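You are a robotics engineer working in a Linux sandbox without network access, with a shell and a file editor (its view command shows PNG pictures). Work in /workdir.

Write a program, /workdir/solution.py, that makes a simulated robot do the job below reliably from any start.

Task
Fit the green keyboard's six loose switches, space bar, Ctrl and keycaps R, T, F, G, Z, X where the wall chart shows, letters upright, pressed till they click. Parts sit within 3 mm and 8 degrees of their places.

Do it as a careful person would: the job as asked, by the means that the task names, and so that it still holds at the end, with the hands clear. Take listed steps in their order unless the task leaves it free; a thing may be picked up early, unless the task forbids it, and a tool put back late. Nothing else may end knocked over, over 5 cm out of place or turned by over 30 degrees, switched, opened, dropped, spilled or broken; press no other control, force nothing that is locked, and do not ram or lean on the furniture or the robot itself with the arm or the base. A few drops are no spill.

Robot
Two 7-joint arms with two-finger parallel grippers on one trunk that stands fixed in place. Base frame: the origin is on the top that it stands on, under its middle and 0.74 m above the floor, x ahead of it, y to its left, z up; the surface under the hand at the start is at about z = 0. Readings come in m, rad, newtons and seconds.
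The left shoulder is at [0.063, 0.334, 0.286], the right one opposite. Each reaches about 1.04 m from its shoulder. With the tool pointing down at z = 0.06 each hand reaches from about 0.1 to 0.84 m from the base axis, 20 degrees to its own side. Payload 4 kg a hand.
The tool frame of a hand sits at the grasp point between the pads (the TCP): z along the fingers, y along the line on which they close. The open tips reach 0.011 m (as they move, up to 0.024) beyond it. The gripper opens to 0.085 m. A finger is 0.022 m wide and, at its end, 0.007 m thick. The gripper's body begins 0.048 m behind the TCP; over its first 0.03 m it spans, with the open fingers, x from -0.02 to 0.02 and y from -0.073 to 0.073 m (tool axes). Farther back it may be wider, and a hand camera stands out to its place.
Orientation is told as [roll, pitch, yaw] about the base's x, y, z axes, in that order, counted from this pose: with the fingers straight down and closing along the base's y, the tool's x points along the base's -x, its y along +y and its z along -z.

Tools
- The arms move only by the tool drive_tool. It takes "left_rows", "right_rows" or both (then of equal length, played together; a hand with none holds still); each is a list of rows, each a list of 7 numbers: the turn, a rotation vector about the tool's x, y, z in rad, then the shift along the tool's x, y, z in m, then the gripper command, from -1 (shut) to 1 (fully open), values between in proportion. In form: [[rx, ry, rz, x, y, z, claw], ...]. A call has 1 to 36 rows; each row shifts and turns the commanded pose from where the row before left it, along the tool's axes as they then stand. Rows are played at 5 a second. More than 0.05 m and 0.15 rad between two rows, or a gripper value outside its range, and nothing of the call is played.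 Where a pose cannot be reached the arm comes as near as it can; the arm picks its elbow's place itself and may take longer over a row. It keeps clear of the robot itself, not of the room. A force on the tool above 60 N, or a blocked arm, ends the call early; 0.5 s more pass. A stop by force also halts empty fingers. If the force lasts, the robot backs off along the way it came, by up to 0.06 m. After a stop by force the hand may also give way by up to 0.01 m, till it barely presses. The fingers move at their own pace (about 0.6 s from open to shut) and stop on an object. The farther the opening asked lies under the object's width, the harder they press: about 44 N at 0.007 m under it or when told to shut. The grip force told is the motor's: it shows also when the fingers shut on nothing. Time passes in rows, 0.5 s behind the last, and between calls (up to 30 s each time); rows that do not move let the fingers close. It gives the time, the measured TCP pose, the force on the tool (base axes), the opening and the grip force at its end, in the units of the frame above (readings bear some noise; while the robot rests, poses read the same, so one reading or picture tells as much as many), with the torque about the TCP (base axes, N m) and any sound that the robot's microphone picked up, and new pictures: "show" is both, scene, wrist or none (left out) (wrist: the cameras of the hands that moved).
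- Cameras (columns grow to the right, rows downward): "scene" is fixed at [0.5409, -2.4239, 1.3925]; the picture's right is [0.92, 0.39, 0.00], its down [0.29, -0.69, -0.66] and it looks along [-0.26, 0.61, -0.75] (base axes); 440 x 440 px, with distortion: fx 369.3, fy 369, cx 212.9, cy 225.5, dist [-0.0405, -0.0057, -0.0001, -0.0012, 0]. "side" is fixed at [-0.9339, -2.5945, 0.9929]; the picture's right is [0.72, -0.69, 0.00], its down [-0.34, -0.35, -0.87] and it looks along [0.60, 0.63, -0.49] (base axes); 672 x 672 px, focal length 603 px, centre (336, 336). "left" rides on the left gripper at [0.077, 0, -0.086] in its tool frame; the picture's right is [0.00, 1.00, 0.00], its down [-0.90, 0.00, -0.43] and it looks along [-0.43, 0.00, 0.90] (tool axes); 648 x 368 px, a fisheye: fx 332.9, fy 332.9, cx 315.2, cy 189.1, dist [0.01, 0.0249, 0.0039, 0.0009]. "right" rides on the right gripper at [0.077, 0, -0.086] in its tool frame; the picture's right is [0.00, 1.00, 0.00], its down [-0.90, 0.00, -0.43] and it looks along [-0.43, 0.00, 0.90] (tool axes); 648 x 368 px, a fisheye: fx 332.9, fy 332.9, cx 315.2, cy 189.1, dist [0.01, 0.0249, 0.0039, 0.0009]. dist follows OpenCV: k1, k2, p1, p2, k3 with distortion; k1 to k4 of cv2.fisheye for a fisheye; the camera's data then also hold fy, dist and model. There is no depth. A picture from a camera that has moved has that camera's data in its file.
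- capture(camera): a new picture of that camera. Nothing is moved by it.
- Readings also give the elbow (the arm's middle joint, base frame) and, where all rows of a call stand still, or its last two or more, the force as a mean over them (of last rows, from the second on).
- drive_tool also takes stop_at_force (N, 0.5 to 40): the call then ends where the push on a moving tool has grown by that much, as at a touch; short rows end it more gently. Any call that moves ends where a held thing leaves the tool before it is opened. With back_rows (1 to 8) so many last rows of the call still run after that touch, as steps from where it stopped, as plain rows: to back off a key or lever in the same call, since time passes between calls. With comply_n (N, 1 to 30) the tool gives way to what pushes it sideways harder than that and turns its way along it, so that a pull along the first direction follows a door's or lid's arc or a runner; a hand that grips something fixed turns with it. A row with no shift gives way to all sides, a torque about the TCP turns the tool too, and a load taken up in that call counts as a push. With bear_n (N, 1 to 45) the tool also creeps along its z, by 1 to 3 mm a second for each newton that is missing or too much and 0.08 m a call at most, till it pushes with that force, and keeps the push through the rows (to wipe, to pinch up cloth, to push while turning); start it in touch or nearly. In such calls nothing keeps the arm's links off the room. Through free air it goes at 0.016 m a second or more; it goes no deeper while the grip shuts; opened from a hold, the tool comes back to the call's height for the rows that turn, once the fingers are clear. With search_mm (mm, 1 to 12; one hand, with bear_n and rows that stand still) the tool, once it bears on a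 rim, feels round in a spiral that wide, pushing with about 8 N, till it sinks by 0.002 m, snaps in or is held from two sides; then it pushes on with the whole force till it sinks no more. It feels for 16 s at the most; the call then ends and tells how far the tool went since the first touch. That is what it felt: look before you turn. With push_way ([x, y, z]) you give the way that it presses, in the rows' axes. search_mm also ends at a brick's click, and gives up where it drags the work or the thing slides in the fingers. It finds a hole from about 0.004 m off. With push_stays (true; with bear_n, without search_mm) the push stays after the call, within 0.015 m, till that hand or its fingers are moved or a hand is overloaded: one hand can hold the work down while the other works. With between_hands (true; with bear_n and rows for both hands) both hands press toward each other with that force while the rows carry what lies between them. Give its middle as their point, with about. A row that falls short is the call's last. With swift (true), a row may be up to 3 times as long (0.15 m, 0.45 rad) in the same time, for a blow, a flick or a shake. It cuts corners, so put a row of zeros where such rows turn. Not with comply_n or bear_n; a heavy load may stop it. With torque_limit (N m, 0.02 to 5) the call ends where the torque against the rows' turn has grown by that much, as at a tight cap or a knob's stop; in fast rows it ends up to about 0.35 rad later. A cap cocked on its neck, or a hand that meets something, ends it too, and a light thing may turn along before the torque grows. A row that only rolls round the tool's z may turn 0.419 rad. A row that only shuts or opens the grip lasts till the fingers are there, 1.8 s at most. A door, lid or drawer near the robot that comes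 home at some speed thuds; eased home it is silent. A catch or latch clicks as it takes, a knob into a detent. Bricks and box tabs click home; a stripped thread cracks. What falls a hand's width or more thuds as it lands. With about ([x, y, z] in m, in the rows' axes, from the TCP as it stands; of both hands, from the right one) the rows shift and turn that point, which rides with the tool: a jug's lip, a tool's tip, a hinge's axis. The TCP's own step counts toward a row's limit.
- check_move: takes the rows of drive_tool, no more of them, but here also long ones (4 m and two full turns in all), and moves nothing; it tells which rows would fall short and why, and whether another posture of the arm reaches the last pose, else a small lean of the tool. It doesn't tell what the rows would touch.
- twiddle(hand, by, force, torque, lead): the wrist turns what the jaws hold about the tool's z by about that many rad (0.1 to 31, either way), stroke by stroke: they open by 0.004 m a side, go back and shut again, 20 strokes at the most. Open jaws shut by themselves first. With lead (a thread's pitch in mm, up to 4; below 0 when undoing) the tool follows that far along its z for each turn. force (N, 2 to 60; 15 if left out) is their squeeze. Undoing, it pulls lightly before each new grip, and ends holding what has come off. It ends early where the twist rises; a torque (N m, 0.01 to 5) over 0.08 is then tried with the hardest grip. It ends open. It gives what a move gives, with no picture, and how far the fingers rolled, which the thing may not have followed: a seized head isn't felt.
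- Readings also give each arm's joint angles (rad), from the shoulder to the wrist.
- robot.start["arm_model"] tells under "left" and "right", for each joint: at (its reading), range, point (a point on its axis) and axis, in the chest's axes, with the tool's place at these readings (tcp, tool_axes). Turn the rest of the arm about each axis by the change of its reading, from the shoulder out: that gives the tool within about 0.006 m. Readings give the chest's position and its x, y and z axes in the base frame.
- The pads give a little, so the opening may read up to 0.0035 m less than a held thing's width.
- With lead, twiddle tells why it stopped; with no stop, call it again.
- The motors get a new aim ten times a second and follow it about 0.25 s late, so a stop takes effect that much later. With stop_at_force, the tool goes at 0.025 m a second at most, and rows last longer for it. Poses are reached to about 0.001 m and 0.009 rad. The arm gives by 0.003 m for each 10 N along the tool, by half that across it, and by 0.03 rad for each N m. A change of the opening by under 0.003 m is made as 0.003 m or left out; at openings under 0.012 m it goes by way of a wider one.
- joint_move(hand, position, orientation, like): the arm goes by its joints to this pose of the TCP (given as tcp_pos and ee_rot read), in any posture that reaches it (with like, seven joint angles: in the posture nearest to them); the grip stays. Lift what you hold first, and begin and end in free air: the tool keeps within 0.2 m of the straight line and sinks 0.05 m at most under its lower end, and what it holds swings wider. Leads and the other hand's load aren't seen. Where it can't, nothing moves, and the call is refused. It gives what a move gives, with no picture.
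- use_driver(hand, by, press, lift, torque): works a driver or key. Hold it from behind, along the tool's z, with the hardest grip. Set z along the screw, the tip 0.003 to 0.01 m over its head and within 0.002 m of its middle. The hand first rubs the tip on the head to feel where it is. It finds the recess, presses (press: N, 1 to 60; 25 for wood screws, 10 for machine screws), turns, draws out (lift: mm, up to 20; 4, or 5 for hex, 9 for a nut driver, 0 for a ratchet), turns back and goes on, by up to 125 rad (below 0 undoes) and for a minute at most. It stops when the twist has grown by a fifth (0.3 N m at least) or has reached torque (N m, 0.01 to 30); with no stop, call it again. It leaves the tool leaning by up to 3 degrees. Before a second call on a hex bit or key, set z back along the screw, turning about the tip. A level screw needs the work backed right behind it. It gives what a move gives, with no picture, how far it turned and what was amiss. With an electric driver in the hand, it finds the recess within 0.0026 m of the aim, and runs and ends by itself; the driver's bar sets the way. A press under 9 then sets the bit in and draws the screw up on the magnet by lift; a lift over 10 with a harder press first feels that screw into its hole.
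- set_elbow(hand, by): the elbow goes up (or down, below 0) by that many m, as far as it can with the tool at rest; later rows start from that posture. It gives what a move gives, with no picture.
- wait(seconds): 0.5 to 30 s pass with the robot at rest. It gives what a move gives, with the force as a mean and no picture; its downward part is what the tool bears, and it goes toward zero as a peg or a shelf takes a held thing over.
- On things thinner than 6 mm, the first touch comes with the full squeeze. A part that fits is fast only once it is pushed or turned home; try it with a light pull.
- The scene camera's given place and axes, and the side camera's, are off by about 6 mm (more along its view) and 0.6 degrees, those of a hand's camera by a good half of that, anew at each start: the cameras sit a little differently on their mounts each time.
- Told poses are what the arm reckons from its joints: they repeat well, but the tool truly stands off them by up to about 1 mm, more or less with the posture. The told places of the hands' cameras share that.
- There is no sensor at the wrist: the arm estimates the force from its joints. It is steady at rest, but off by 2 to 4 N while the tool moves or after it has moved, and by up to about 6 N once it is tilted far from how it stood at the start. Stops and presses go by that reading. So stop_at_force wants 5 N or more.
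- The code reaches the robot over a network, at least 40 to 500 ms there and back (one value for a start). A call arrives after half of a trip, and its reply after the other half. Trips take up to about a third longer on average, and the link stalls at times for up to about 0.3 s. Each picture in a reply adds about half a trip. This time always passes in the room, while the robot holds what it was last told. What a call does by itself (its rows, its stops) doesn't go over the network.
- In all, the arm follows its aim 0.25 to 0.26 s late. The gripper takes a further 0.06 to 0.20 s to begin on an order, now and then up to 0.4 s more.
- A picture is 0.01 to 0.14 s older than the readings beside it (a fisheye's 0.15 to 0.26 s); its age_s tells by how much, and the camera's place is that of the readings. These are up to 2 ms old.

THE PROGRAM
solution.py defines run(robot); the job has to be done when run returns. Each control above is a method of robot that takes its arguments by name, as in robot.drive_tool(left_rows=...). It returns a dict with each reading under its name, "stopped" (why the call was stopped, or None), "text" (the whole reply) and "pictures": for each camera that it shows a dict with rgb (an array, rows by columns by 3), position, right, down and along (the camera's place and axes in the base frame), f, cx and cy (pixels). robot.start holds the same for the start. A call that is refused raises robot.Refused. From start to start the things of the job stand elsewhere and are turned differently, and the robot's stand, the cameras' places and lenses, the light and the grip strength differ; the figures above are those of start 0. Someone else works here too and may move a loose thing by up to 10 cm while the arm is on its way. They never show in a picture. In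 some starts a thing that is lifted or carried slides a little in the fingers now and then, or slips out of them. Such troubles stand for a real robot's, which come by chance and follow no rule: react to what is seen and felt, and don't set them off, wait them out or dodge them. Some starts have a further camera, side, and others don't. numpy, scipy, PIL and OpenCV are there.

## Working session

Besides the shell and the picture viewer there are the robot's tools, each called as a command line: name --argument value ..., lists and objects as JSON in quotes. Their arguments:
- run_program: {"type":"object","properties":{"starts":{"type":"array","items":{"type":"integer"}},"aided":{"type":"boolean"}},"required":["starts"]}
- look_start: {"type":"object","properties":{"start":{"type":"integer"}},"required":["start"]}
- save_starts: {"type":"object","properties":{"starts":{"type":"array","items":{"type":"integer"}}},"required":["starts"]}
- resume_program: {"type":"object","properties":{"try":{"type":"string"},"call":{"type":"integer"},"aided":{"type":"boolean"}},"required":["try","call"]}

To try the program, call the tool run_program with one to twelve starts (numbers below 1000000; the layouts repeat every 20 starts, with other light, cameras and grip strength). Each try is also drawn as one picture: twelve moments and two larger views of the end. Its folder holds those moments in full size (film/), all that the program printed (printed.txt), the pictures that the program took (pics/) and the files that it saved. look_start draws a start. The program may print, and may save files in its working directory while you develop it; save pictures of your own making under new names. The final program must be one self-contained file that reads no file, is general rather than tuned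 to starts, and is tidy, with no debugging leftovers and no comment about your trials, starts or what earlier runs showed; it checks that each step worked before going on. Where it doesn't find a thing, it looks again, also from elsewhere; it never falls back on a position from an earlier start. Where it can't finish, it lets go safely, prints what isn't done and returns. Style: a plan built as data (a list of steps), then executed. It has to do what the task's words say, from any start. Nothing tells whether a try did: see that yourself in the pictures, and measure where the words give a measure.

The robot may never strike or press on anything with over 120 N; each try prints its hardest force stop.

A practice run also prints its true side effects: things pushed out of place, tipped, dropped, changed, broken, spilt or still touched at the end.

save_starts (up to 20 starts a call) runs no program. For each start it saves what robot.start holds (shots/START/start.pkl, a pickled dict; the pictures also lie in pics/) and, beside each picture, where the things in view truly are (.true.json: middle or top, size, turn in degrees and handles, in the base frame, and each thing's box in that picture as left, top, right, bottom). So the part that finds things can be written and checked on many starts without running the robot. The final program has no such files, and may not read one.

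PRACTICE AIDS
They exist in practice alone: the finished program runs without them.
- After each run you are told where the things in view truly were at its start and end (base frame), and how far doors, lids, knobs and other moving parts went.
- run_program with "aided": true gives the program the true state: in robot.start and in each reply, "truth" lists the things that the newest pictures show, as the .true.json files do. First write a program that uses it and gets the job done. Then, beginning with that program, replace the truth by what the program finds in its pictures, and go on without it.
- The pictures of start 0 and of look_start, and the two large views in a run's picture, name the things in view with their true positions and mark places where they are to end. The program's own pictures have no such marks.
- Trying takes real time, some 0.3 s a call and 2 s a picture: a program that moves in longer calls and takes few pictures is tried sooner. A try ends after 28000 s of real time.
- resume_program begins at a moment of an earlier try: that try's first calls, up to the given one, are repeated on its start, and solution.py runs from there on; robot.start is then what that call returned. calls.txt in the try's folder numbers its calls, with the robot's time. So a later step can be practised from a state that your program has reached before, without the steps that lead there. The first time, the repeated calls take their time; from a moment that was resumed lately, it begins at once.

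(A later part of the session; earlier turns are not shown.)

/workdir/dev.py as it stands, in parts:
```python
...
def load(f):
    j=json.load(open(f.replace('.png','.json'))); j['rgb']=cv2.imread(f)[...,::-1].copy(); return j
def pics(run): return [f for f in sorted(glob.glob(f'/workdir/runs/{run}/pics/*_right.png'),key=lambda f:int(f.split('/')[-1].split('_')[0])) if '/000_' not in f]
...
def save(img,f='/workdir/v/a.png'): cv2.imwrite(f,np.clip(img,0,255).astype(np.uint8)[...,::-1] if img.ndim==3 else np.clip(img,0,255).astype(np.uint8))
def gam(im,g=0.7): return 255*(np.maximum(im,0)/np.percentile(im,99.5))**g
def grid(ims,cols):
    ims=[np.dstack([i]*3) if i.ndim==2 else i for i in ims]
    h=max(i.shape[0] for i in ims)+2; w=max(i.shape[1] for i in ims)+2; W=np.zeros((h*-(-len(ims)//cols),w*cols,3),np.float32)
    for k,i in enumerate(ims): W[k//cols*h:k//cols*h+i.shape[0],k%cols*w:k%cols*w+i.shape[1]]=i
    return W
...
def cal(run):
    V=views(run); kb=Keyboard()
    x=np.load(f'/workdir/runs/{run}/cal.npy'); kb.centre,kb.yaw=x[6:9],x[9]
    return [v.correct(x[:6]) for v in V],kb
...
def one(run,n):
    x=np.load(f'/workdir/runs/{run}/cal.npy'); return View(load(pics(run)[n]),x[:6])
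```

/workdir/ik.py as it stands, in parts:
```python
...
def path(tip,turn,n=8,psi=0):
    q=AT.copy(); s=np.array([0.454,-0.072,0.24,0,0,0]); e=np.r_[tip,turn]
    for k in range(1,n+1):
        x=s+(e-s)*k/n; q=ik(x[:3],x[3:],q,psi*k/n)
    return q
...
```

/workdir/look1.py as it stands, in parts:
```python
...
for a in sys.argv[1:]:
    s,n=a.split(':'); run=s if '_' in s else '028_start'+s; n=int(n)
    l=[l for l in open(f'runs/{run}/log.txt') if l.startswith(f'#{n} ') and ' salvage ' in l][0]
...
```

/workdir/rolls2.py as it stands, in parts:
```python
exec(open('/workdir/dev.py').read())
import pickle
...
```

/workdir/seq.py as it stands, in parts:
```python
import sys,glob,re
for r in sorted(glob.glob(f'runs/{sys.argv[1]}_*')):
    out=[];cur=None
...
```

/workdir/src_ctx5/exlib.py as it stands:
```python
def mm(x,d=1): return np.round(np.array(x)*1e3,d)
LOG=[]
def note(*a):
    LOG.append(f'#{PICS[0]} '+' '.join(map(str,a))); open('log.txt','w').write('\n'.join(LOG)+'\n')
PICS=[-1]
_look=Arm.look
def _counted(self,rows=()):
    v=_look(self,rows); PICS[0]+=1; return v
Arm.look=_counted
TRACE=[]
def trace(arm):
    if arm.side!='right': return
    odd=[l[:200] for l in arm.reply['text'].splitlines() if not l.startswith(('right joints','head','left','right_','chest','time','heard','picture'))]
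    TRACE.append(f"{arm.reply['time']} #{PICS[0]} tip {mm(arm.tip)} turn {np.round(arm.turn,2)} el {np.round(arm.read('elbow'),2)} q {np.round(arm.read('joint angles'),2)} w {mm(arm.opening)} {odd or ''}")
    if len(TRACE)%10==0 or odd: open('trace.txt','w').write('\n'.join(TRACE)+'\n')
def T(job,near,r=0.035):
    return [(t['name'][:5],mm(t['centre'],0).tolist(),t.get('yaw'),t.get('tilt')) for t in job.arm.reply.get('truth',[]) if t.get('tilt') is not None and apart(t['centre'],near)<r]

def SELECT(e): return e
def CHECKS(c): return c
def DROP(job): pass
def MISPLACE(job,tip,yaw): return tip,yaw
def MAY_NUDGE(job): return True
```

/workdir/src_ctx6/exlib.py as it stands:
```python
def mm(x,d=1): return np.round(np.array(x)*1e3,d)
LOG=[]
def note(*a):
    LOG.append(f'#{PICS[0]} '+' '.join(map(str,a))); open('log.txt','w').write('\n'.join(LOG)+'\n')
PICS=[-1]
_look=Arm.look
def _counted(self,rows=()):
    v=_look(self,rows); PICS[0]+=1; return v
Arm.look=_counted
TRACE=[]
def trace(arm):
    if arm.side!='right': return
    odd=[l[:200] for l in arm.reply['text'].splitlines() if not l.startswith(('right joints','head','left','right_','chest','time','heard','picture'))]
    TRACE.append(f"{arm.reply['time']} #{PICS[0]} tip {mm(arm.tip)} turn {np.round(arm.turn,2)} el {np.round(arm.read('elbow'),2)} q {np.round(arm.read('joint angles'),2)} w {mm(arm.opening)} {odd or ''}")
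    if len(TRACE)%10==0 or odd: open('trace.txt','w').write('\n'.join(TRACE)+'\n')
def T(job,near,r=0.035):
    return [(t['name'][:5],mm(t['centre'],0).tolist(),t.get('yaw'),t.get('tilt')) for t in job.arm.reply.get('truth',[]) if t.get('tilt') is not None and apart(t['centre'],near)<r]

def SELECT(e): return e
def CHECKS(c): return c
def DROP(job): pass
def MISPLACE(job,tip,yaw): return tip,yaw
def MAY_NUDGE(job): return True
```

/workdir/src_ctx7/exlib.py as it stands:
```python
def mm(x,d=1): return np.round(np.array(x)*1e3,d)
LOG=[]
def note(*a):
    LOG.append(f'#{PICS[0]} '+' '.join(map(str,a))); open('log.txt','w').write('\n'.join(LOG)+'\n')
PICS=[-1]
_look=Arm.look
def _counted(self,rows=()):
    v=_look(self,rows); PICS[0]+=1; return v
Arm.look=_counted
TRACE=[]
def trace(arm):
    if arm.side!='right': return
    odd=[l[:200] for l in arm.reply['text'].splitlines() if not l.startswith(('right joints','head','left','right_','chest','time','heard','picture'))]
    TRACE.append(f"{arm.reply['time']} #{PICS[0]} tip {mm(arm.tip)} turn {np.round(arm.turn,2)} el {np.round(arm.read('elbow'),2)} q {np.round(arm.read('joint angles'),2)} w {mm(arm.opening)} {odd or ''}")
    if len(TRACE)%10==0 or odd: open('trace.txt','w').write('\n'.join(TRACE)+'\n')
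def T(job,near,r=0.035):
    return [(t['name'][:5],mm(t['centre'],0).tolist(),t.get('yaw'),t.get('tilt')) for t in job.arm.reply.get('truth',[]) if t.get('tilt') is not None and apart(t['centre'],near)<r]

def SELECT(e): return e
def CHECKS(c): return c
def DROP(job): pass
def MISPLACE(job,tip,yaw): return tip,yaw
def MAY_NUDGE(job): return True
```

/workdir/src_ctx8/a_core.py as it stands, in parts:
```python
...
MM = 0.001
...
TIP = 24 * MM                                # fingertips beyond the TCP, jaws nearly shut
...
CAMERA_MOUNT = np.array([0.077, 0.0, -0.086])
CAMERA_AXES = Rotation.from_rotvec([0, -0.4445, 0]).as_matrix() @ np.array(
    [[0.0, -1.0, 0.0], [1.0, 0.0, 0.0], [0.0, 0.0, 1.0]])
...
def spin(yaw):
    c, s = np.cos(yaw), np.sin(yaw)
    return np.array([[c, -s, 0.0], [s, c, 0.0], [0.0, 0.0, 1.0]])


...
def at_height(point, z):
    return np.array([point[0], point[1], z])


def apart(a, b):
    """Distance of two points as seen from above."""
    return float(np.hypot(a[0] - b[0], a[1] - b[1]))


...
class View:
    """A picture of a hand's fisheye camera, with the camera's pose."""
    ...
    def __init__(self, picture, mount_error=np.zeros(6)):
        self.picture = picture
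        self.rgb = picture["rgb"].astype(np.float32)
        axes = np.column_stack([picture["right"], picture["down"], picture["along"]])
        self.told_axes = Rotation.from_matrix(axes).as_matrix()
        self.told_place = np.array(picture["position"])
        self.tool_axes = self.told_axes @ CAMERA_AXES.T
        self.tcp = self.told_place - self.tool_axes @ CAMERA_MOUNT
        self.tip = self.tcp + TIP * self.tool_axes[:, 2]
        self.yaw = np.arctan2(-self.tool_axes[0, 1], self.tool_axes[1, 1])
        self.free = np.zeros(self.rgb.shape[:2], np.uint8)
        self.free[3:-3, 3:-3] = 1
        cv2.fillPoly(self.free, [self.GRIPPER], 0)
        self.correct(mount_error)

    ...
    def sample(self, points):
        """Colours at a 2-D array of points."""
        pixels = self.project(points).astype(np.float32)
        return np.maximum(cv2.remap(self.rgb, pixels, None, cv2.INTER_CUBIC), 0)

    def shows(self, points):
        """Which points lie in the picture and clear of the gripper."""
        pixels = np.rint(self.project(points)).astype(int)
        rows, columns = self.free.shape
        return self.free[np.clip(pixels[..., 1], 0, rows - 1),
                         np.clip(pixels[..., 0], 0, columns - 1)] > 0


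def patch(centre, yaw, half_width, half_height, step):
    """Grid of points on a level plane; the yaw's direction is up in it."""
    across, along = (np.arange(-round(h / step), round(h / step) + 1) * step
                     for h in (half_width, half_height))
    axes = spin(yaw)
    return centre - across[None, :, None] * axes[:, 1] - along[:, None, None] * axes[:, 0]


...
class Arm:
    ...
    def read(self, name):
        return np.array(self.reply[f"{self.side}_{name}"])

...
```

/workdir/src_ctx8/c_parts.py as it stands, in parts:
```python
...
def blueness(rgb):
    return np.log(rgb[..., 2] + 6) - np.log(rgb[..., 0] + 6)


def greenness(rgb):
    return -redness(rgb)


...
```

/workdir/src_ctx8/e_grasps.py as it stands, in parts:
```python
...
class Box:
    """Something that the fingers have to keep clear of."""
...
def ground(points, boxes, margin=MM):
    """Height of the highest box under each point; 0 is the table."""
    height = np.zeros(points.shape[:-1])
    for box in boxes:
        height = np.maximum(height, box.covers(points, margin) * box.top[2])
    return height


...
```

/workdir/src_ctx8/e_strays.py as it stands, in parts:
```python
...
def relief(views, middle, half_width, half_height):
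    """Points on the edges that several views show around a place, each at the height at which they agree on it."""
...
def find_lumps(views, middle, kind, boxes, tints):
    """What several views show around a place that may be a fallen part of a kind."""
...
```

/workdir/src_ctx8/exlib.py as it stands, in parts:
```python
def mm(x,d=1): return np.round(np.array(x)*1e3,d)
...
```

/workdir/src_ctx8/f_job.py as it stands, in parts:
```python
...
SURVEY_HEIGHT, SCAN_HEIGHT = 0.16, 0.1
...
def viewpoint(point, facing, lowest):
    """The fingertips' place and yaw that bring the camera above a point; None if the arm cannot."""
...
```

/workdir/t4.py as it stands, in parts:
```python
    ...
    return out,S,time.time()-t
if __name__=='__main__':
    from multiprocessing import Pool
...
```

```bash
cd /workdir && cat > sc.py <<'E'
exec(open('/workdir/dev.py').read())
import pickle,os
def scan_of(run,n):
    for s in pickle.load(open(f'runs/{run}/scans.pkl','rb')):
        if s['pics'][-1]==n or n in s['pics']: return s
def cloud_of(run,s,V):
    f=f"v/cl_{run}_{s['pics'][0]}.npy"
    if not os.path.exists(f): np.save(f,relief(V,s['middle'],0.11,0.085))
    return np.load(f)
if __name__=='__main__':
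  ims=[]
  for a in sys.argv[1:]:
    r,n=a.split(':'); run='028_start'+r; s=scan_of(run,int(n)); V=[one(run,k) for k in s['pics']]; boxes=[Box(*b) for b in s['boxes']]
    t=min(s['truth'],key=lambda t:apart(np.array(t[1])*MM,s['middle'])); c=np.array(t[1])*MM; print(a,t)
    cl=cloud_of(run,s,V); st=0.0003; P=patch(at_height(c,0.014),0,0.04,0.04,st)
    cols=np.array([np.where(v.shows(P)[...,None],v.sample(P),np.nan) for v in V])
    med=gam(np.nan_to_num(np.nanmedian(cols,0))).clip(0,255); mx=gam(np.nan_to_num(np.nanmax(cols,0))).clip(0,255)
    im=med.astype(np.uint8).copy(); keep=cl[:,2]>ground(cl,boxes,3.5*MM)+4*MM
    for p,k in zip(cl,keep):
        q=(int((P[0,0,1]-p[1])/st),int((P[0,0,0]-p[0])/st))
        if 0<=q[0]<im.shape[1] and 0<=q[1]<im.shape[0] and p[2]>0.007: im[q[1],q[0]]=(255,0,0) if k else (0,0,255)
    cv2.putText(im,a,(4,14),0,0.5,(255,255,255),1); ims+=[im,mx]
  save(grid(ims,6))
E
python sc.py 152:30 152:46 157:84 159:50 154:63 143:30 158:158 152:152 157:36 2>&1 | tail -12; grep -n "lumps" runs/028_start152/log.txt | cut -c1-100 | head -12
```

```text
Traceback (most recent call last):
  File "/workdir/sc.py", line 13, in <module>
    r,n=a.split(':'); run='028_start'+r; s=scan_of(run,int(n)); V=[one(run,k) for k in s['pics']]; boxes=[Box(*b) for b in s['boxes']]
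                                                                                       ~^^^^^^^^
TypeError: 'NoneType' object is not subscriptable
23:#25  lumps [336. 175.  42.] [([342.0, 177.0, 15.0], 0.65)] [('lette', [340.0, 175.0, 9.0], 0)]
48:#41  lumps [326.  32.  35.] [([345.0, 32.0, 18.0], 0.45)] [('red k', [355.0, 30.0, 13.0], 154)]
54:#51  lumps [326.  32.  35.] [([342.0, 33.0, 14.0], 0.28)] [('red k', [347.0, 31.0, 13.0], 180)]
55:#58  lumps [446.  32.  35.] [([342.0, 33.0, 14.0], 0.28), ([468.0, -6.0, 33.0], 0.31)] [('red k',
56:#65  lumps [206.  32.  35.] [([342.0, 33.0, 14.0], 0.28), ([468.0, -6.0, 33.0], 0.31)] [('red k',
61:#73  lumps [326.  32.  35.] [([387.0, 31.0, 24.0], 0.26), ([399.0, 103.0, 10.0], 0.24), ([394.0, 
62:#80  lumps [446.  32.  35.] [([387.0, 31.0, 24.0], 0.26), ([399.0, 103.0, 10.0], 0.24), ([467.0, 
63:#87  lumps [206.  32.  35.] [([387.0, 31.0, 24.0], 0.26), ([399.0, 103.0, 10.0], 0.24), ([467.0, 
68:#97  lumps [326.  32.  35.] [([391.0, -42.0, 28.0], 0.31)] [('red k', [347.0, 31.0, 13.0], 180)]
69:#104  lumps [446.  32.  35.] [([391.0, -42.0, 28.0], 0.31), ([467.0, -5.0, 33.0], 0.26), ([468.0,
70:#111  lumps [206.  32.  35.] [([391.0, -42.0, 28.0], 0.31), ([467.0, -5.0, 33.0], 0.26), ([468.0,
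84:#123  lumps [288. 135.  41.] [([300.0, 136.0, 9.0], 0.54)] [('red k', [347.0, 31.0, 13.0], 180), 
```

```bash
cd /workdir && grep "lumps" runs/028_start15[479]/log.txt | grep "red k" | cut -c14-135 | awk 'NR<=22'; python sc.py 152:41 152:51 152:73 157:99 159:55 154:68 143:35 158:161 152:157 2>&1 | tail -12
```

```text
t154/log.txt:#41  lumps [324. -20.  34.] [([328.0, -17.0, 32.0], 0.45)] [('red k', [330.0, -15.0, 26.0], 0)]
t154/log.txt:#54  lumps [328. -39.  35.] [([343.0, -6.0, 15.0], 0.36), ([382.0, 17.0, 20.0], 0.25)] [('red k', [343.0, -7.
t154/log.txt:#68  lumps [335. -50.  36.] [([348.0, -80.0, 12.0], 0.51), ([380.0, 19.0, 17.0], 0.31)] [('red k', [359.0, -8
t154/log.txt:#76  lumps [335. -50.  36.] [([348.0, -80.0, 12.0], 0.34), ([387.0, -64.0, 42.0], 0.23), ([379.0, 19.0, 18.0]
t154/log.txt:#88  lumps [328. 112.  42.] [([336.0, 122.0, 12.0], 0.25), ([374.0, 32.0, 23.0], 0.28), ([364.0, 156.0, 23.0]
t154/log.txt:#95  lumps [448. 112.  42.] [([336.0, 122.0, 12.0], 0.25), ([374.0, 32.0, 23.0], 0.28), ([364.0, 156.0, 23.0]
t154/log.txt:#102  lumps [208. 112.  42.] [([336.0, 122.0, 12.0], 0.25), ([374.0, 32.0, 23.0], 0.28), ([364.0, 156.0, 23.0
t154/log.txt:#119  lumps [ 355. -108.   40.] [([348.0, -85.0, 12.0], 0.37), ([355.0, -115.0, 11.0], 0.35)] [('red k', [359
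t154/log.txt:#137  lumps [ 408. -113.   34.] [] [('red k', [418.0, -118.0, 6.0], 0)]
t154/log.txt:#144  lumps [ 288. -113.   34.] [] [('red k', [418.0, -118.0, 6.0], 0)]
t154/log.txt:#150  lumps [ 528. -113.   34.] [([514.0, -47.0, 33.0], 0.2)] [('red k', [418.0, -118.0, 6.0], 0)]
t157/log.txt:#41  lumps [356.  70.  35.] [([400.0, 45.0, 18.0], 0.46)] [('red k', [399.0, 44.0, 12.0], 106), ('space', [28
t157/log.txt:#99  lumps [369.  39.  34.] [([398.0, 59.0, 19.0], 0.37)] [('red k', [396.0, 59.0, 12.0], 141), ('space', [28
t157/log.txt:#107  lumps [369.  39.  34.] [([396.0, 59.0, 18.0], 0.26)] [('red k', [396.0, 59.0, 12.0], 141), ('space', [2
t157/log.txt:#114  lumps [489.  39.  34.] [([396.0, 59.0, 18.0], 0.26), ([516.0, 51.0, 33.0], 0.33)] [('red k', [396.0, 59
t157/log.txt:#121  lumps [249.  39.  34.] [([396.0, 59.0, 18.0], 0.26), ([516.0, 51.0, 33.0], 0.33)] [('red k', [396.0, 59
t157/log.txt:#131  lumps [369.  39.  34.] [] [('red k', [392.0, 56.0, 12.0], 141), ('space', [285.0, -207.0, 5.0], 0)]
t157/log.txt:#138  lumps [489.  39.  34.] [([517.0, 51.0, 33.0], 0.35)] [('red k', [392.0, 56.0, 12.0], 141), ('space', [2
t157/log.txt:#145  lumps [249.  39.  34.] [([517.0, 51.0, 33.0], 0.35)] [('red k', [392.0, 56.0, 12.0], 141), ('space', [2
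t157/log.txt:#156  lumps [451. -67.  11.] [([450.0, -68.0, 33.0], 0.41), ([522.0, -153.0, 14.0], 0.54), ([411.0, 7.0, 16.0
t157/log.txt:#168  lumps [306. 233.  41.] [([337.0, 232.0, 11.0], 0.59)] [('red k', [391.0, 71.0, 12.0], 141), ('red k', [
t157/log.txt:#178  lumps [306. 233.  41.] [([337.0, 232.0, 11.0], 0.42)] [('red k', [391.0, 71.0, 12.0], 141), ('red k', [
/workdir/sc.py:17: RuntimeWarning: All-NaN slice encountered
  med=gam(np.nan_to_num(np.nanmedian(cols,0))).clip(0,255); mx=gam(np.nan_to_num(np.nanmax(cols,0))).clip(0,255)
152:41 ('red k', [355.0, 30.0, 13.0], 154)
152:51 ('red k', [347.0, 31.0, 13.0], 180)
152:73 ('red k', [347.0, 31.0, 13.0], 180)
157:99 ('red k', [396.0, 59.0, 12.0], 141)
159:55 ('red k', [347.0, 16.0, 13.0], 154)
154:68 ('red k', [359.0, -82.0, 6.0], 0)
143:35 ('red k', [356.0, -9.0, 8.0], 141)
158:161 ('red k', [345.0, 80.0, 9.0], 148)
152:157 ('red k', [338.0, -21.0, 12.0], 141)
```

View /workdir/v/a.png

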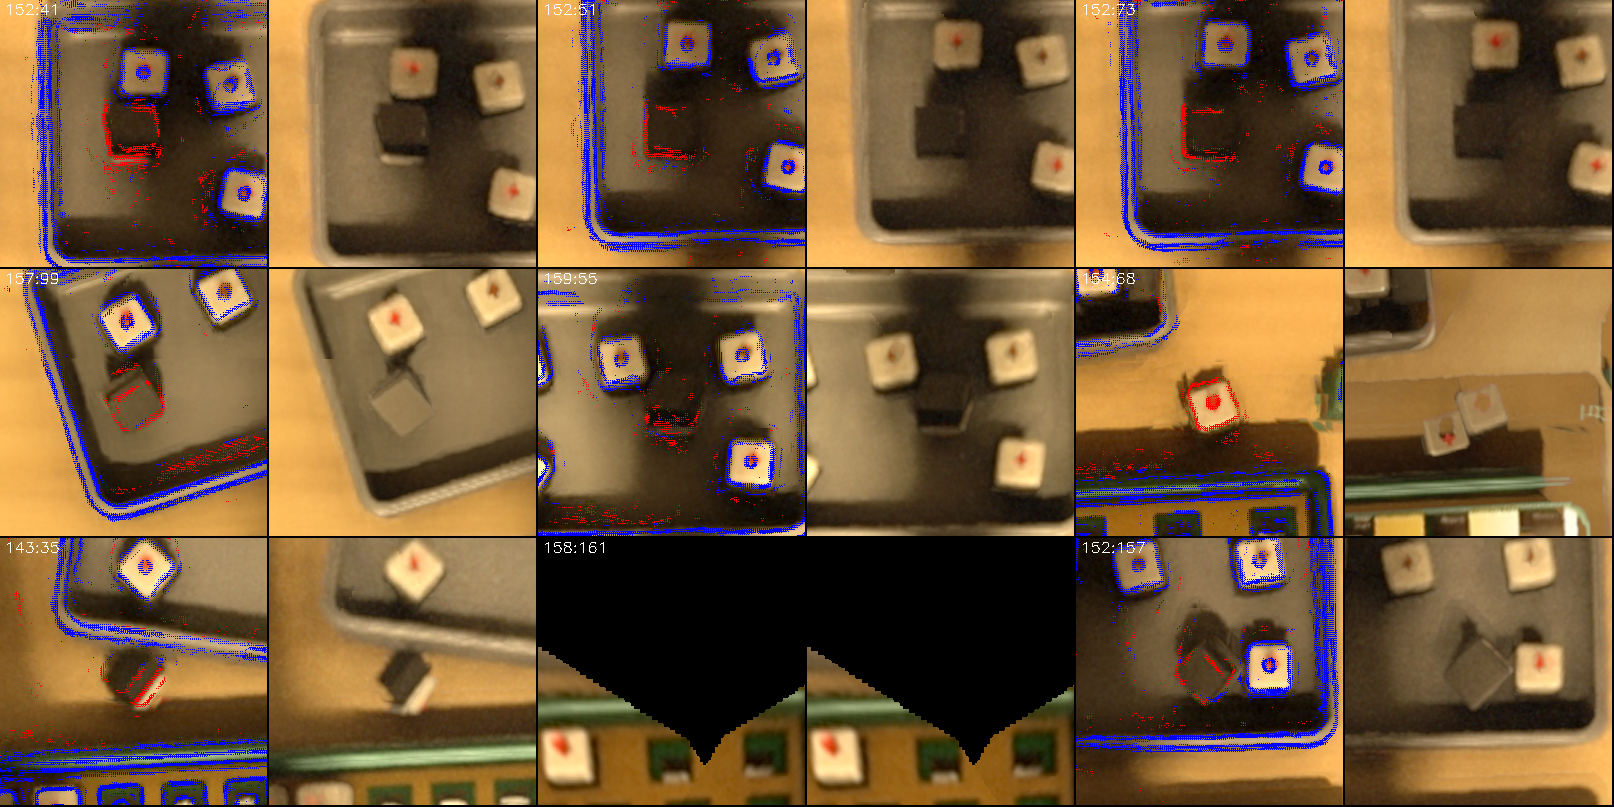

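```bash
cd /workdir && grep -E " #(60|61|62|63|64|65|66|67|68) " runs/028_start154/trace.txt | cut -c1-200 | tail -12; python - <<'E'
exec(open('/workdir/sc.py').read().split("if __name__")[0])
run='028_start154'; s=scan_of(run,68); V=[one(run,k) for k in s['pics']]
P=patch(np.array([0.345,-0.07,0.012]),0,0.05,0.05,0.0005)
for v in V: print(mm(v.tip), round(v.yaw,3), v.picture.get('age_s'))
save(grid([gam(v.sample(P)) for v in V],7))
E
```

```text
710.1 #61 tip [ 418.2 -172.6    8.4] turn [-2.39  0.    0.  ] el [ 0.29 -0.22  0.62] q [ 0.46  0.64  0.07  2.04 -0.11  0.46  0.45] w 12.9 
711.5 #61 tip [ 417.8 -173.    16.5] turn [-2.39  0.    0.  ] el [ 0.28 -0.23  0.63] q [ 0.46  0.62  0.08  2.04 -0.1   0.48  0.44] w 12.9 
713.7 #61 tip [334.9 -49.6  36.1] turn [-3.09  0.    0.  ] el [ 0.19 -0.14  0.64] q [ 0.99  0.58  0.27  2.03 -0.28  0.56 -0.35] w 9.9 ['stopped in row 8 (right hand): the held thing left the tool; the
715.2 #61 tip [335.1 -49.1  50.1] turn [-2.97  0.   -0.  ] el [ 0.19 -0.15  0.64] q [ 1.    0.55  0.29  2.02 -0.26  0.61 -0.36] w 9.9 
722.0 #61 tip [389.9 -49.6  99.8] turn [0. 0. 0.] el [ 0.27 -0.25  0.64] q [ 0.38  0.57 -0.47  1.81  0.33  0.84  2.13] w 9.9 
724.1 #62 tip [ 379.7 -119.3  100.2] turn [0. 0. 0.] el [ 0.25 -0.3   0.66] q [ 0.22  0.48 -0.49  1.98  0.32  0.76  2.24] w 9.9 
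726.0 #63 tip [340.1 -94.6 100.2] turn [0. 0. 0.] el [ 0.24 -0.28  0.66] q [ 0.32  0.45 -0.51  2.03  0.32  0.74  2.12] w 9.9 
727.9 #64 tip [379.9 -64.7  99.4] turn [0. 0. 0.] el [ 0.26 -0.26  0.65] q [ 0.35  0.55 -0.49  1.87  0.34  0.81  2.13] w 9.9 
729.8 #65 tip [339.7 -34.2 100.3] turn [0. 0. 0.] el [ 0.25 -0.24  0.65] q [ 0.48  0.52 -0.47  1.9   0.32  0.8   2.02] w 9.9 
731.8 #66 tip [379.5  -4.2  99.3] turn [0. 0. 0.] el [ 0.27 -0.22  0.63] q [ 0.49  0.61 -0.46  1.73  0.34  0.88  2.05] w 9.9 
733.8 #67 tip [339.8  20.4  99.7] turn [0. 0. 0.] el [ 0.26 -0.21  0.64] q [ 0.58  0.6  -0.47  1.76  0.34  0.87  1.94] w 9.9 
743.4 #68 tip [402.7 -79.7  49.7] turn [0. 0. 0.] el [ 0.3  -0.26  0.62] q [ 0.32  0.65 -0.44  1.89  0.41  0.7   2.13] w 9.9 
[ 417.6 -172.    41.1] -2.388 0.245
[334.4 -49.4  35.9] -2.974 0.239
[389.9 -49.6  99.7] 0.001 0.22
[ 379.6 -119.1  100.1] 0.0 0.213
[340.3 -94.5 100.3] 0.0 0.234
[380.1 -64.6  99.6] 0.0 0.238
[339.9 -34.1 100.3] 0.0 0.215
```

View /workdir/v/a.png

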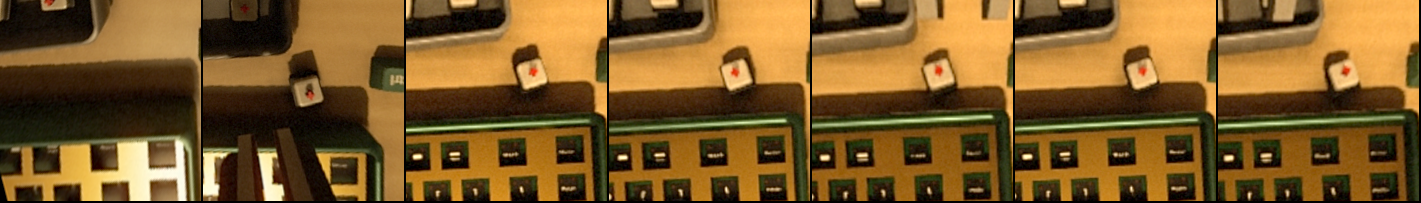

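```bash
cd /workdir && cat > mkset.py <<'E'
exec(open('/workdir/dev.py').read())
import pickle,os
cv2.setNumThreads(1)
runs=sorted(glob.glob(f'runs/{sys.argv[1]}_*'))[int(sys.argv[2])::2]; out=[]
for r in runs:
    run=r[5:]; F=pics(run); err=np.load(f'{r}/cal.npy')[:6]
    if not os.path.exists(f'{r}/scans.pkl'): continue
    def tip(k):
        j=json.load(open(F[k].replace('.png','.json'))); ax=np.column_stack([j['right'],j['down'],j['along']])@CAMERA_AXES.T
        return np.array(j['position'])-ax@CAMERA_MOUNT+TIP*ax[:,2]
    for s in pickle.load(open(f'{r}/scans.pkl','rb')):
        want=viewpoint(s['middle'],0,SCAN_HEIGHT)[0]
        off=next((o for o in range(12) if s['pics'][-1]+o<len(F) and np.linalg.norm(tip(s['pics'][0]+o)-want)<0.004),None)
        if off is None: print('no match',run,s['pics']); continue
        s['files']=[F[k+off] for k in s['pics']]; s['err']=err; s['run']=run
        s['near']=[t for t in s['truth'] if np.all(np.abs(np.array(t[1][:2])*MM-s['middle'][:2])<[0.07,0.095]) and t[1][2]<60]
        if s['near'] or len(out)%3==0 or s['middle'][0]>0.42:
            V=[View(load(f),err) for f in s['files']]; s['cloud']=relief(V,s['middle'],0.11,0.085).astype(np.float32)
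        out.append(s)
pickle.dump([s for s in out if 'cloud' in s],open(f'v/set_{sys.argv[1]}_{sys.argv[2]}.pkl','wb')); print(len(out),sum('cloud' in s for s in out))
E
(OMP_NUM_THREADS=1 python mkset.py 028 0 > v/m0.txt 2>&1 &) ; OMP_NUM_THREADS=1 timeout 570 python mkset.py 028 1; cat v/m0.txt
```

```text
102 78
89 73
```

```bash
cd /workdir && cat > ev.py <<'E'
exec(open('/workdir/dev.py').read())
import pickle
SET=[s for f in sorted(glob.glob('v/set_*.pkl')) for s in pickle.load(open(f,'rb'))]
TI={}
def prep(s):
    V=[View(load(f),s['err']) for f in s['files']]; return V,[Box(*b) for b in s['boxes']]
def lumps_of(s):
    global relief
    V,boxes=prep(s); relief=lambda *a: s['cloud'].astype(float)
    return find_lumps(V,s['middle'],s['kind'],boxes,s['tints']),V,boxes
if __name__=='__main__':
    ims=[];E=[];false=[]
    for s in SET:
        if s['kind']=='Space': continue
        L,V,boxes=lumps_of(s); near=[t for t in s['near'] if t[0][:3] not in('spa','key')]
        for l in L:
            if l.score>0.2 and all(apart(np.array(t[1])*MM,l.top)>0.016 for t in s['truth']): false.append((s['run'][-3:],s['pics'][-1],mm(l.top,0).tolist(),round(l.score,2),int(mm(ground(l.top,boxes),0))))
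        for t in near:
            c=np.array(t[1])*MM; m=[l for l in L if apart(l.top,c)<0.016]; l=max(m,key=lambda l:l.score,default=None)
            key=(s['run'],tuple(t[1]))
            E.append((s['run'][-3:],s['pics'][-1],t[0][:3],t[2],l and round(apart(l.top,c)*1e3,1),l and round(l.score,2),l and int(mm(l.top[2]-ground(c,boxes),0)),key))
            if sum(e[-1]==key for e in E)>1: continue
            st=0.0004; z=c[2]+0.004; P=patch(at_height(c,z),0,0.024,0.024,st)
            v=min(V,key=lambda v:apart(v.place,c)); im=gam(v.sample(P)).clip(0,255).astype(np.uint8).copy()
            if l:
                q=l.top+np.array([[1,1,0],[1,-1,0],[-1,-1,0],[-1,1,0]])*[*l.half,0]@spin(l.yaw).T
                cv2.polylines(im,[np.int32(np.c_[(P[0,0,1]-q[:,1])/st,(P[0,0,0]-q[:,0])/st])],True,(0,255,0),1)
            cv2.putText(im,f"{s['run'][-3:]}:{s['pics'][-1]} {t[2]}",(2,10),0,0.35,(0,0,255),1); ims.append(im)
    save(grid(ims,12))
    d=np.array([e[4] if e[4] is not None else 99 for e in E]); print(len(E),'missed',(d==99).sum(),'>4mm',((d>4)&(d<99)).sum(),'mean',d[d<99].mean().round(2),'weak',sum(1 for e in E if e[5] and e[5]<0.25))
    print([e[:7] for e in E if e[4] is None or e[4]>4 or e[5]<0.25]); print('heights',sorted(e[6] for e in E if e[6] is not None)); print(len(false),sorted(false,key=lambda f:-f[3])[:45])
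E
python ev.py 2>&1 | tail
```

```text
103 missed 6 >4mm 20 mean 3.09 weak 13
[('143', 35, 'red', 141, 8.5, 0.16, 14), ('143', 57, 'red', 141, 6.4, 0.22, 18), ('145', 46, 'bro', 0, None, None, None), ('145', 69, 'bro', 0, None, None, None), ('145', 69, 'let', 0, 2.5, 0.24, 10), ('145', 94, 'bro', 0, 5.2, 0.26, 10), ('145', 104, 'bro', 0, None, None, None), ('145', 104, 'let', 0, 2.2, 0.17, 10), ('152', 41, 'red', 154, 9.7, 0.46, 14), ('152', 51, 'red', 180, 4.9, 0.43, 10), ('154', 68, 'red', 0, 11.4, 0.51, 12), ('154', 76, 'red', 0, 11.3, 0.52, 12), ('154', 119, 'red', 0, 11.0, 0.37, 12), ('154', 137, 'red', 0, 4.5, 0.16, 12), ('158', 169, 'red', 148, 2.5, 0.23, 16), ('158', 221, 'red', 144, 9.3, 0.34, 20), ('158', 239, 'bro', 4, 6.3, 0.53, 12), ('158', 252, 'red', 144, None, None, None), ('158', 260, 'bro', 4, 4.8, 0.46, 12), ('158', 273, 'red', 144, None, None, None), ('144', 70, 'let', 90, 2.6, 0.24, 16), ('146', 58, 'let', 0, 2.0, 0.17, 9), ('146', 90, 'let', 0, 2.0, 0.18, 10), ('146', 167, 'let', 0, 2.0, 0.18, 9), ('146', 199, 'let', 0, None, None, None), ('146', 274, 'let', 0, 2.0, 0.16, 9), ('146', 306, 'let', 0, 2.0, 0.17, 9), ('153', 95, 'red', 0, 6.9, 0.51, 12), ('153', 95, 'red', 141, 11.7, 0.51, 12), ('157', 156, 'red', 0, 7.2, 0.27, 12), ('157', 156, 'bro', 0, 4.5, 0.18, 12), ('159', 55, 'red', 154, 5.2, 0.51, 14), ('159', 65, 'red', 141, 7.3, 0.52, 12), ('159', 76, 'red', 141, 6.8, 0.31, 11), ('159', 83, 'red', 141, 5.4, 0.36, 11)]
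heights [6, 7, 8, 8, 9, 9, 9, 9, 9, 9, 9, 9, 9, 9, 9, 10, 10, 10, 10, 10, 10, 10, 10, 10, 10, 10, 10, 10, 10, 10, 10, 11, 11, 11, 11, 11, 11, 11, 11, 11, 11, 11, 11, 11, 11, 11, 12, 12, 12, 12, 12, 12, 12, 12, 12, 12, 12, 12, 12, 12, 12, 12, 12, 12, 12, 12, 12, 13, 14, 14, 14, 14, 14, 14, 14, 15, 15, 15, 15, 15, 16, 16, 16, 16, 16, 16, 16, 16, 16, 17, 17, 17, 18, 20, 22, 26, 30]
309 [('143', 107, [431.0, -296.0, 10.0], 0.79, 0), ('143', 107, [507.0, -361.0, 10.0], 0.61, 0), ('157', 156, [522.0, -153.0, 14.0], 0.54, 0), ('146', 249, [239.0, 278.0, 32.0], 0.52, 0), ('146', 140, [231.0, 284.0, 30.0], 0.51, 0), ('146', 356, [238.0, 280.0, 34.0], 0.44, 0), ('159', 65, [295.0, 11.0, 20.0], 0.44, 0), ('158', 245, [609.0, 164.0, 6.0], 0.43, 0), ('158', 266, [613.0, 163.0, 6.0], 0.41, 0), ('157', 156, [450.0, -68.0, 33.0], 0.41, 0), ('159', 83, [468.0, -4.0, 33.0], 0.39, 0), ('159', 83, [469.0, -4.0, 33.0], 0.38, 0), ('143', 57, [324.0, 33.0, 25.0], 0.35, 20), ('143', 74, [523.0, -57.0, 34.0], 0.35, 0), ('157', 138, [517.0, 51.0, 33.0], 0.35, 0), ('143', 42, [523.0, -58.0, 34.0], 0.34, 0), ('143', 74, [523.0, -57.0, 34.0], 0.34, 0), ('143', 74, [523.0, -58.0, 34.0], 0.34, 0), ('143', 74, [523.0, -56.0, 34.0], 0.33, 0), ('143', 74, [518.0, -56.0, 33.0], 0.33, 0), ('157', 114, [516.0, 51.0, 33.0], 0.33, 0), ('143', 74, [524.0, -57.0, 34.0], 0.32, 0), ('143', 74, [523.0, -56.0, 34.0], 0.32, 0), ('152', 80, [467.0, -6.0, 34.0], 0.32, 0), ('154', 68, [380.0, 19.0, 16.0], 0.32, 4), ('143', 74, [524.0, -57.0, 34.0], 0.31, 0), ('143', 74, [524.0, -56.0, 34.0], 0.31, 0), ('152', 58, [468.0, -6.0, 33.0], 0.31, 0), ('152', 80, [468.0, -6.0, 34.0], 0.31, 0), ('152', 97, [391.0, -42.0, 28.0], 0.31, 18), ('153', 21, [436.0, 240.0, 23.0], 0.31, 4), ('143', 74, [524.0, -56.0, 34.0], 0.3, 0), ('156',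 66, [395.0, 194.0, 23.0], 0.3, 18), ('143', 74, [525.0, -56.0, 34.0], 0.29, 0), ('143', 74, [525.0, -57.0, 34.0], 0.29, 0), ('143', 74, [525.0, -56.0, 34.0], 0.28, 0), ('154', 88, [374.0, 32.0, 23.0], 0.28, 4), ('143', 74, [525.0, -57.0, 34.0], 0.27, 0), ('152', 73, [387.0, 31.0, 24.0], 0.26, 4), ('152', 104, [468.0, -5.0, 34.0], 0.26, 0), ('152', 104, [467.0, -5.0, 33.0], 0.26, 0), ('158', 47, [328.0, 210.0, 25.0], 0.26, 20), ('144', 49, [371.0, 95.0, 15.0], 0.26, 4), ('153', 40, [443.0, 191.0, 24.0], 0.26, 4), ('155', 128, [518.0, -50.0, 33.0], 0.26, 0)]
```

View /workdir/v/a.png

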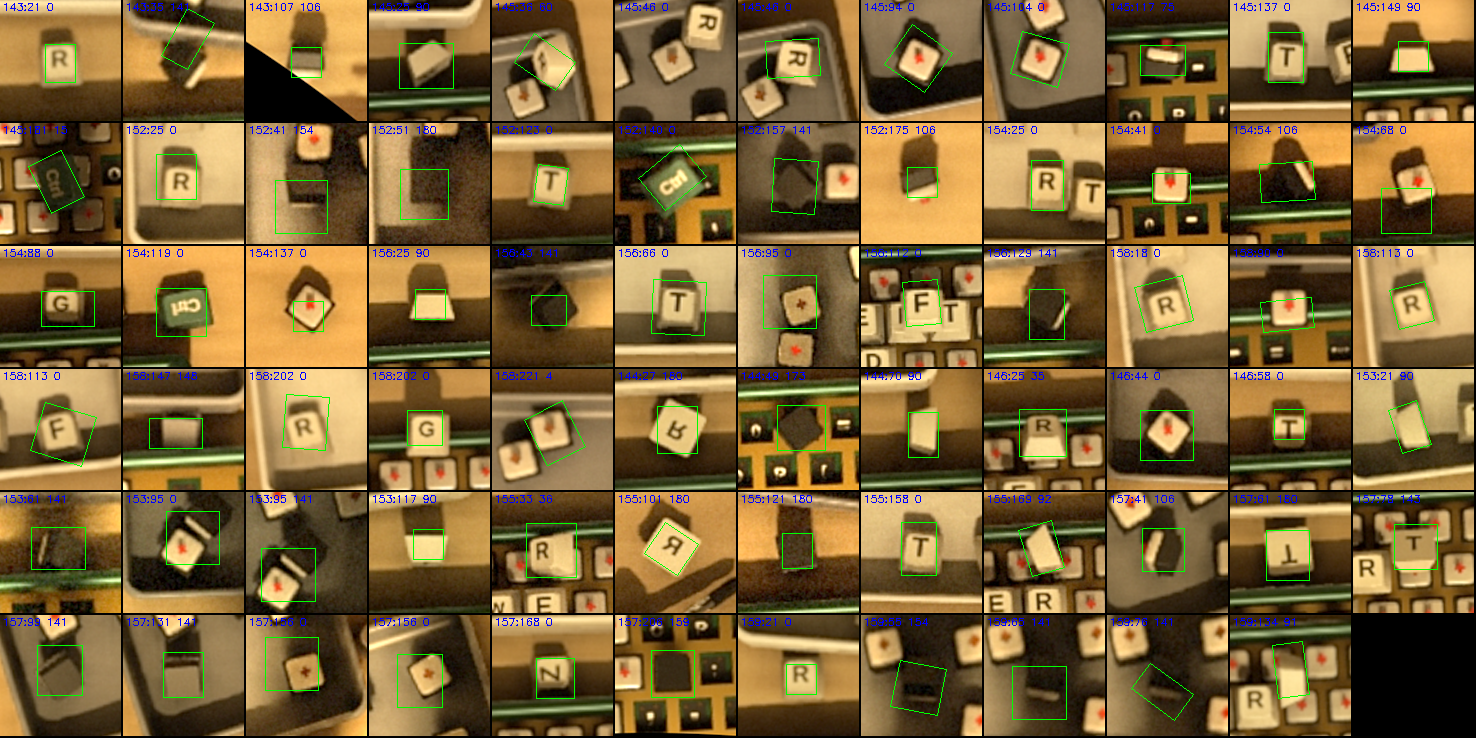

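```bash
cd /workdir && cat > ev2.py <<'E'
exec(open('/workdir/ev.py').read().split("if __name__")[0])
import os
# cache hull + filtered cloud per scan
C=[]
for s in SET:
    if s['kind']=='Space': continue
    V,boxes=prep(s); points=patch(at_height(s['middle'],7*MM),0,0.11,0.085,MM); cl=s['cloud'].astype(float); g=ground(cl,boxes,3.5*MM); keep=cl[:,2]>g+4*MM
    shown=np.array([v.shows(points) for v in V]); col=np.array([cv2.GaussianBlur(v.sample(points),(0,0),1) for v in V]); t=s['tints']
    odd=np.maximum(blueness(col)-t[0],greenness(col)-t[1]); odd=np.where(shown,odd,9).min(0)*(shown.sum(0)>=2)
    C.append(dict(run=s['run'],pic=s['pics'][-1],middle=s['middle'],kind=s['kind'],cloud=cl[keep].astype(np.float32),g=g[keep].astype(np.float32),g0=ground(cl[keep],boxes,0).astype(np.float32),odd=odd.astype(np.float32),G=ground(points,boxes,2*MM).astype(np.float32),truth=s['truth'],near=[t for t in s['near'] if t[0][:3] not in('spa','key')],
        img=gam(np.median(col,0)).clip(0,255).astype(np.uint8),boxes=s['boxes']))
pickle.dump(C,open('v/C.pkl','wb'))
E
python ev2.py && cat > ev3.py <<'E'
exec(open('/workdir/dev.py').read())
import pickle
C=pickle.load(open('v/C.pkl','rb')); ims=[]
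for a in sys.argv[1:]:
    c=[c for c in C if f"{c['run'][-3:]}:{c['pic']}"==a][0]; P0=at_height(c['middle'],0)+[0.085,0.11,0]
    im=cv2.resize(c['img'],None,fx=2,fy=2); odd=cv2.resize(np.uint8((c['odd']>0.22)&(c['G']==0)),None,fx=2,fy=2,interpolation=0)>0
    im[odd]=im[odd]*0.5+[0,120,0]
    for p,g in zip(c['cloud'],c['g']):
        r,k=np.int32((P0-p)[:2]*2000)
        if 0<=r<im.shape[0] and 0<=k<im.shape[1]: im[r,k]=(255,0,0) if p[2]<g+0.02 else (0,100,255)
    for t in c['near']: r,k=np.int32((P0-np.array(t[1])*MM)[:2]*2000); cv2.circle(im,(int(k),int(r)),26,(255,255,0),1)
    cv2.putText(im,a,(4,14),0,0.5,(255,255,255),1); ims.append(im)
save(grid(ims,3))
E
python ev3.py 146:58 154:68 154:137 143:35 144:70 145:69 159:65 153:21 156:66
```

```text
(no output)
```

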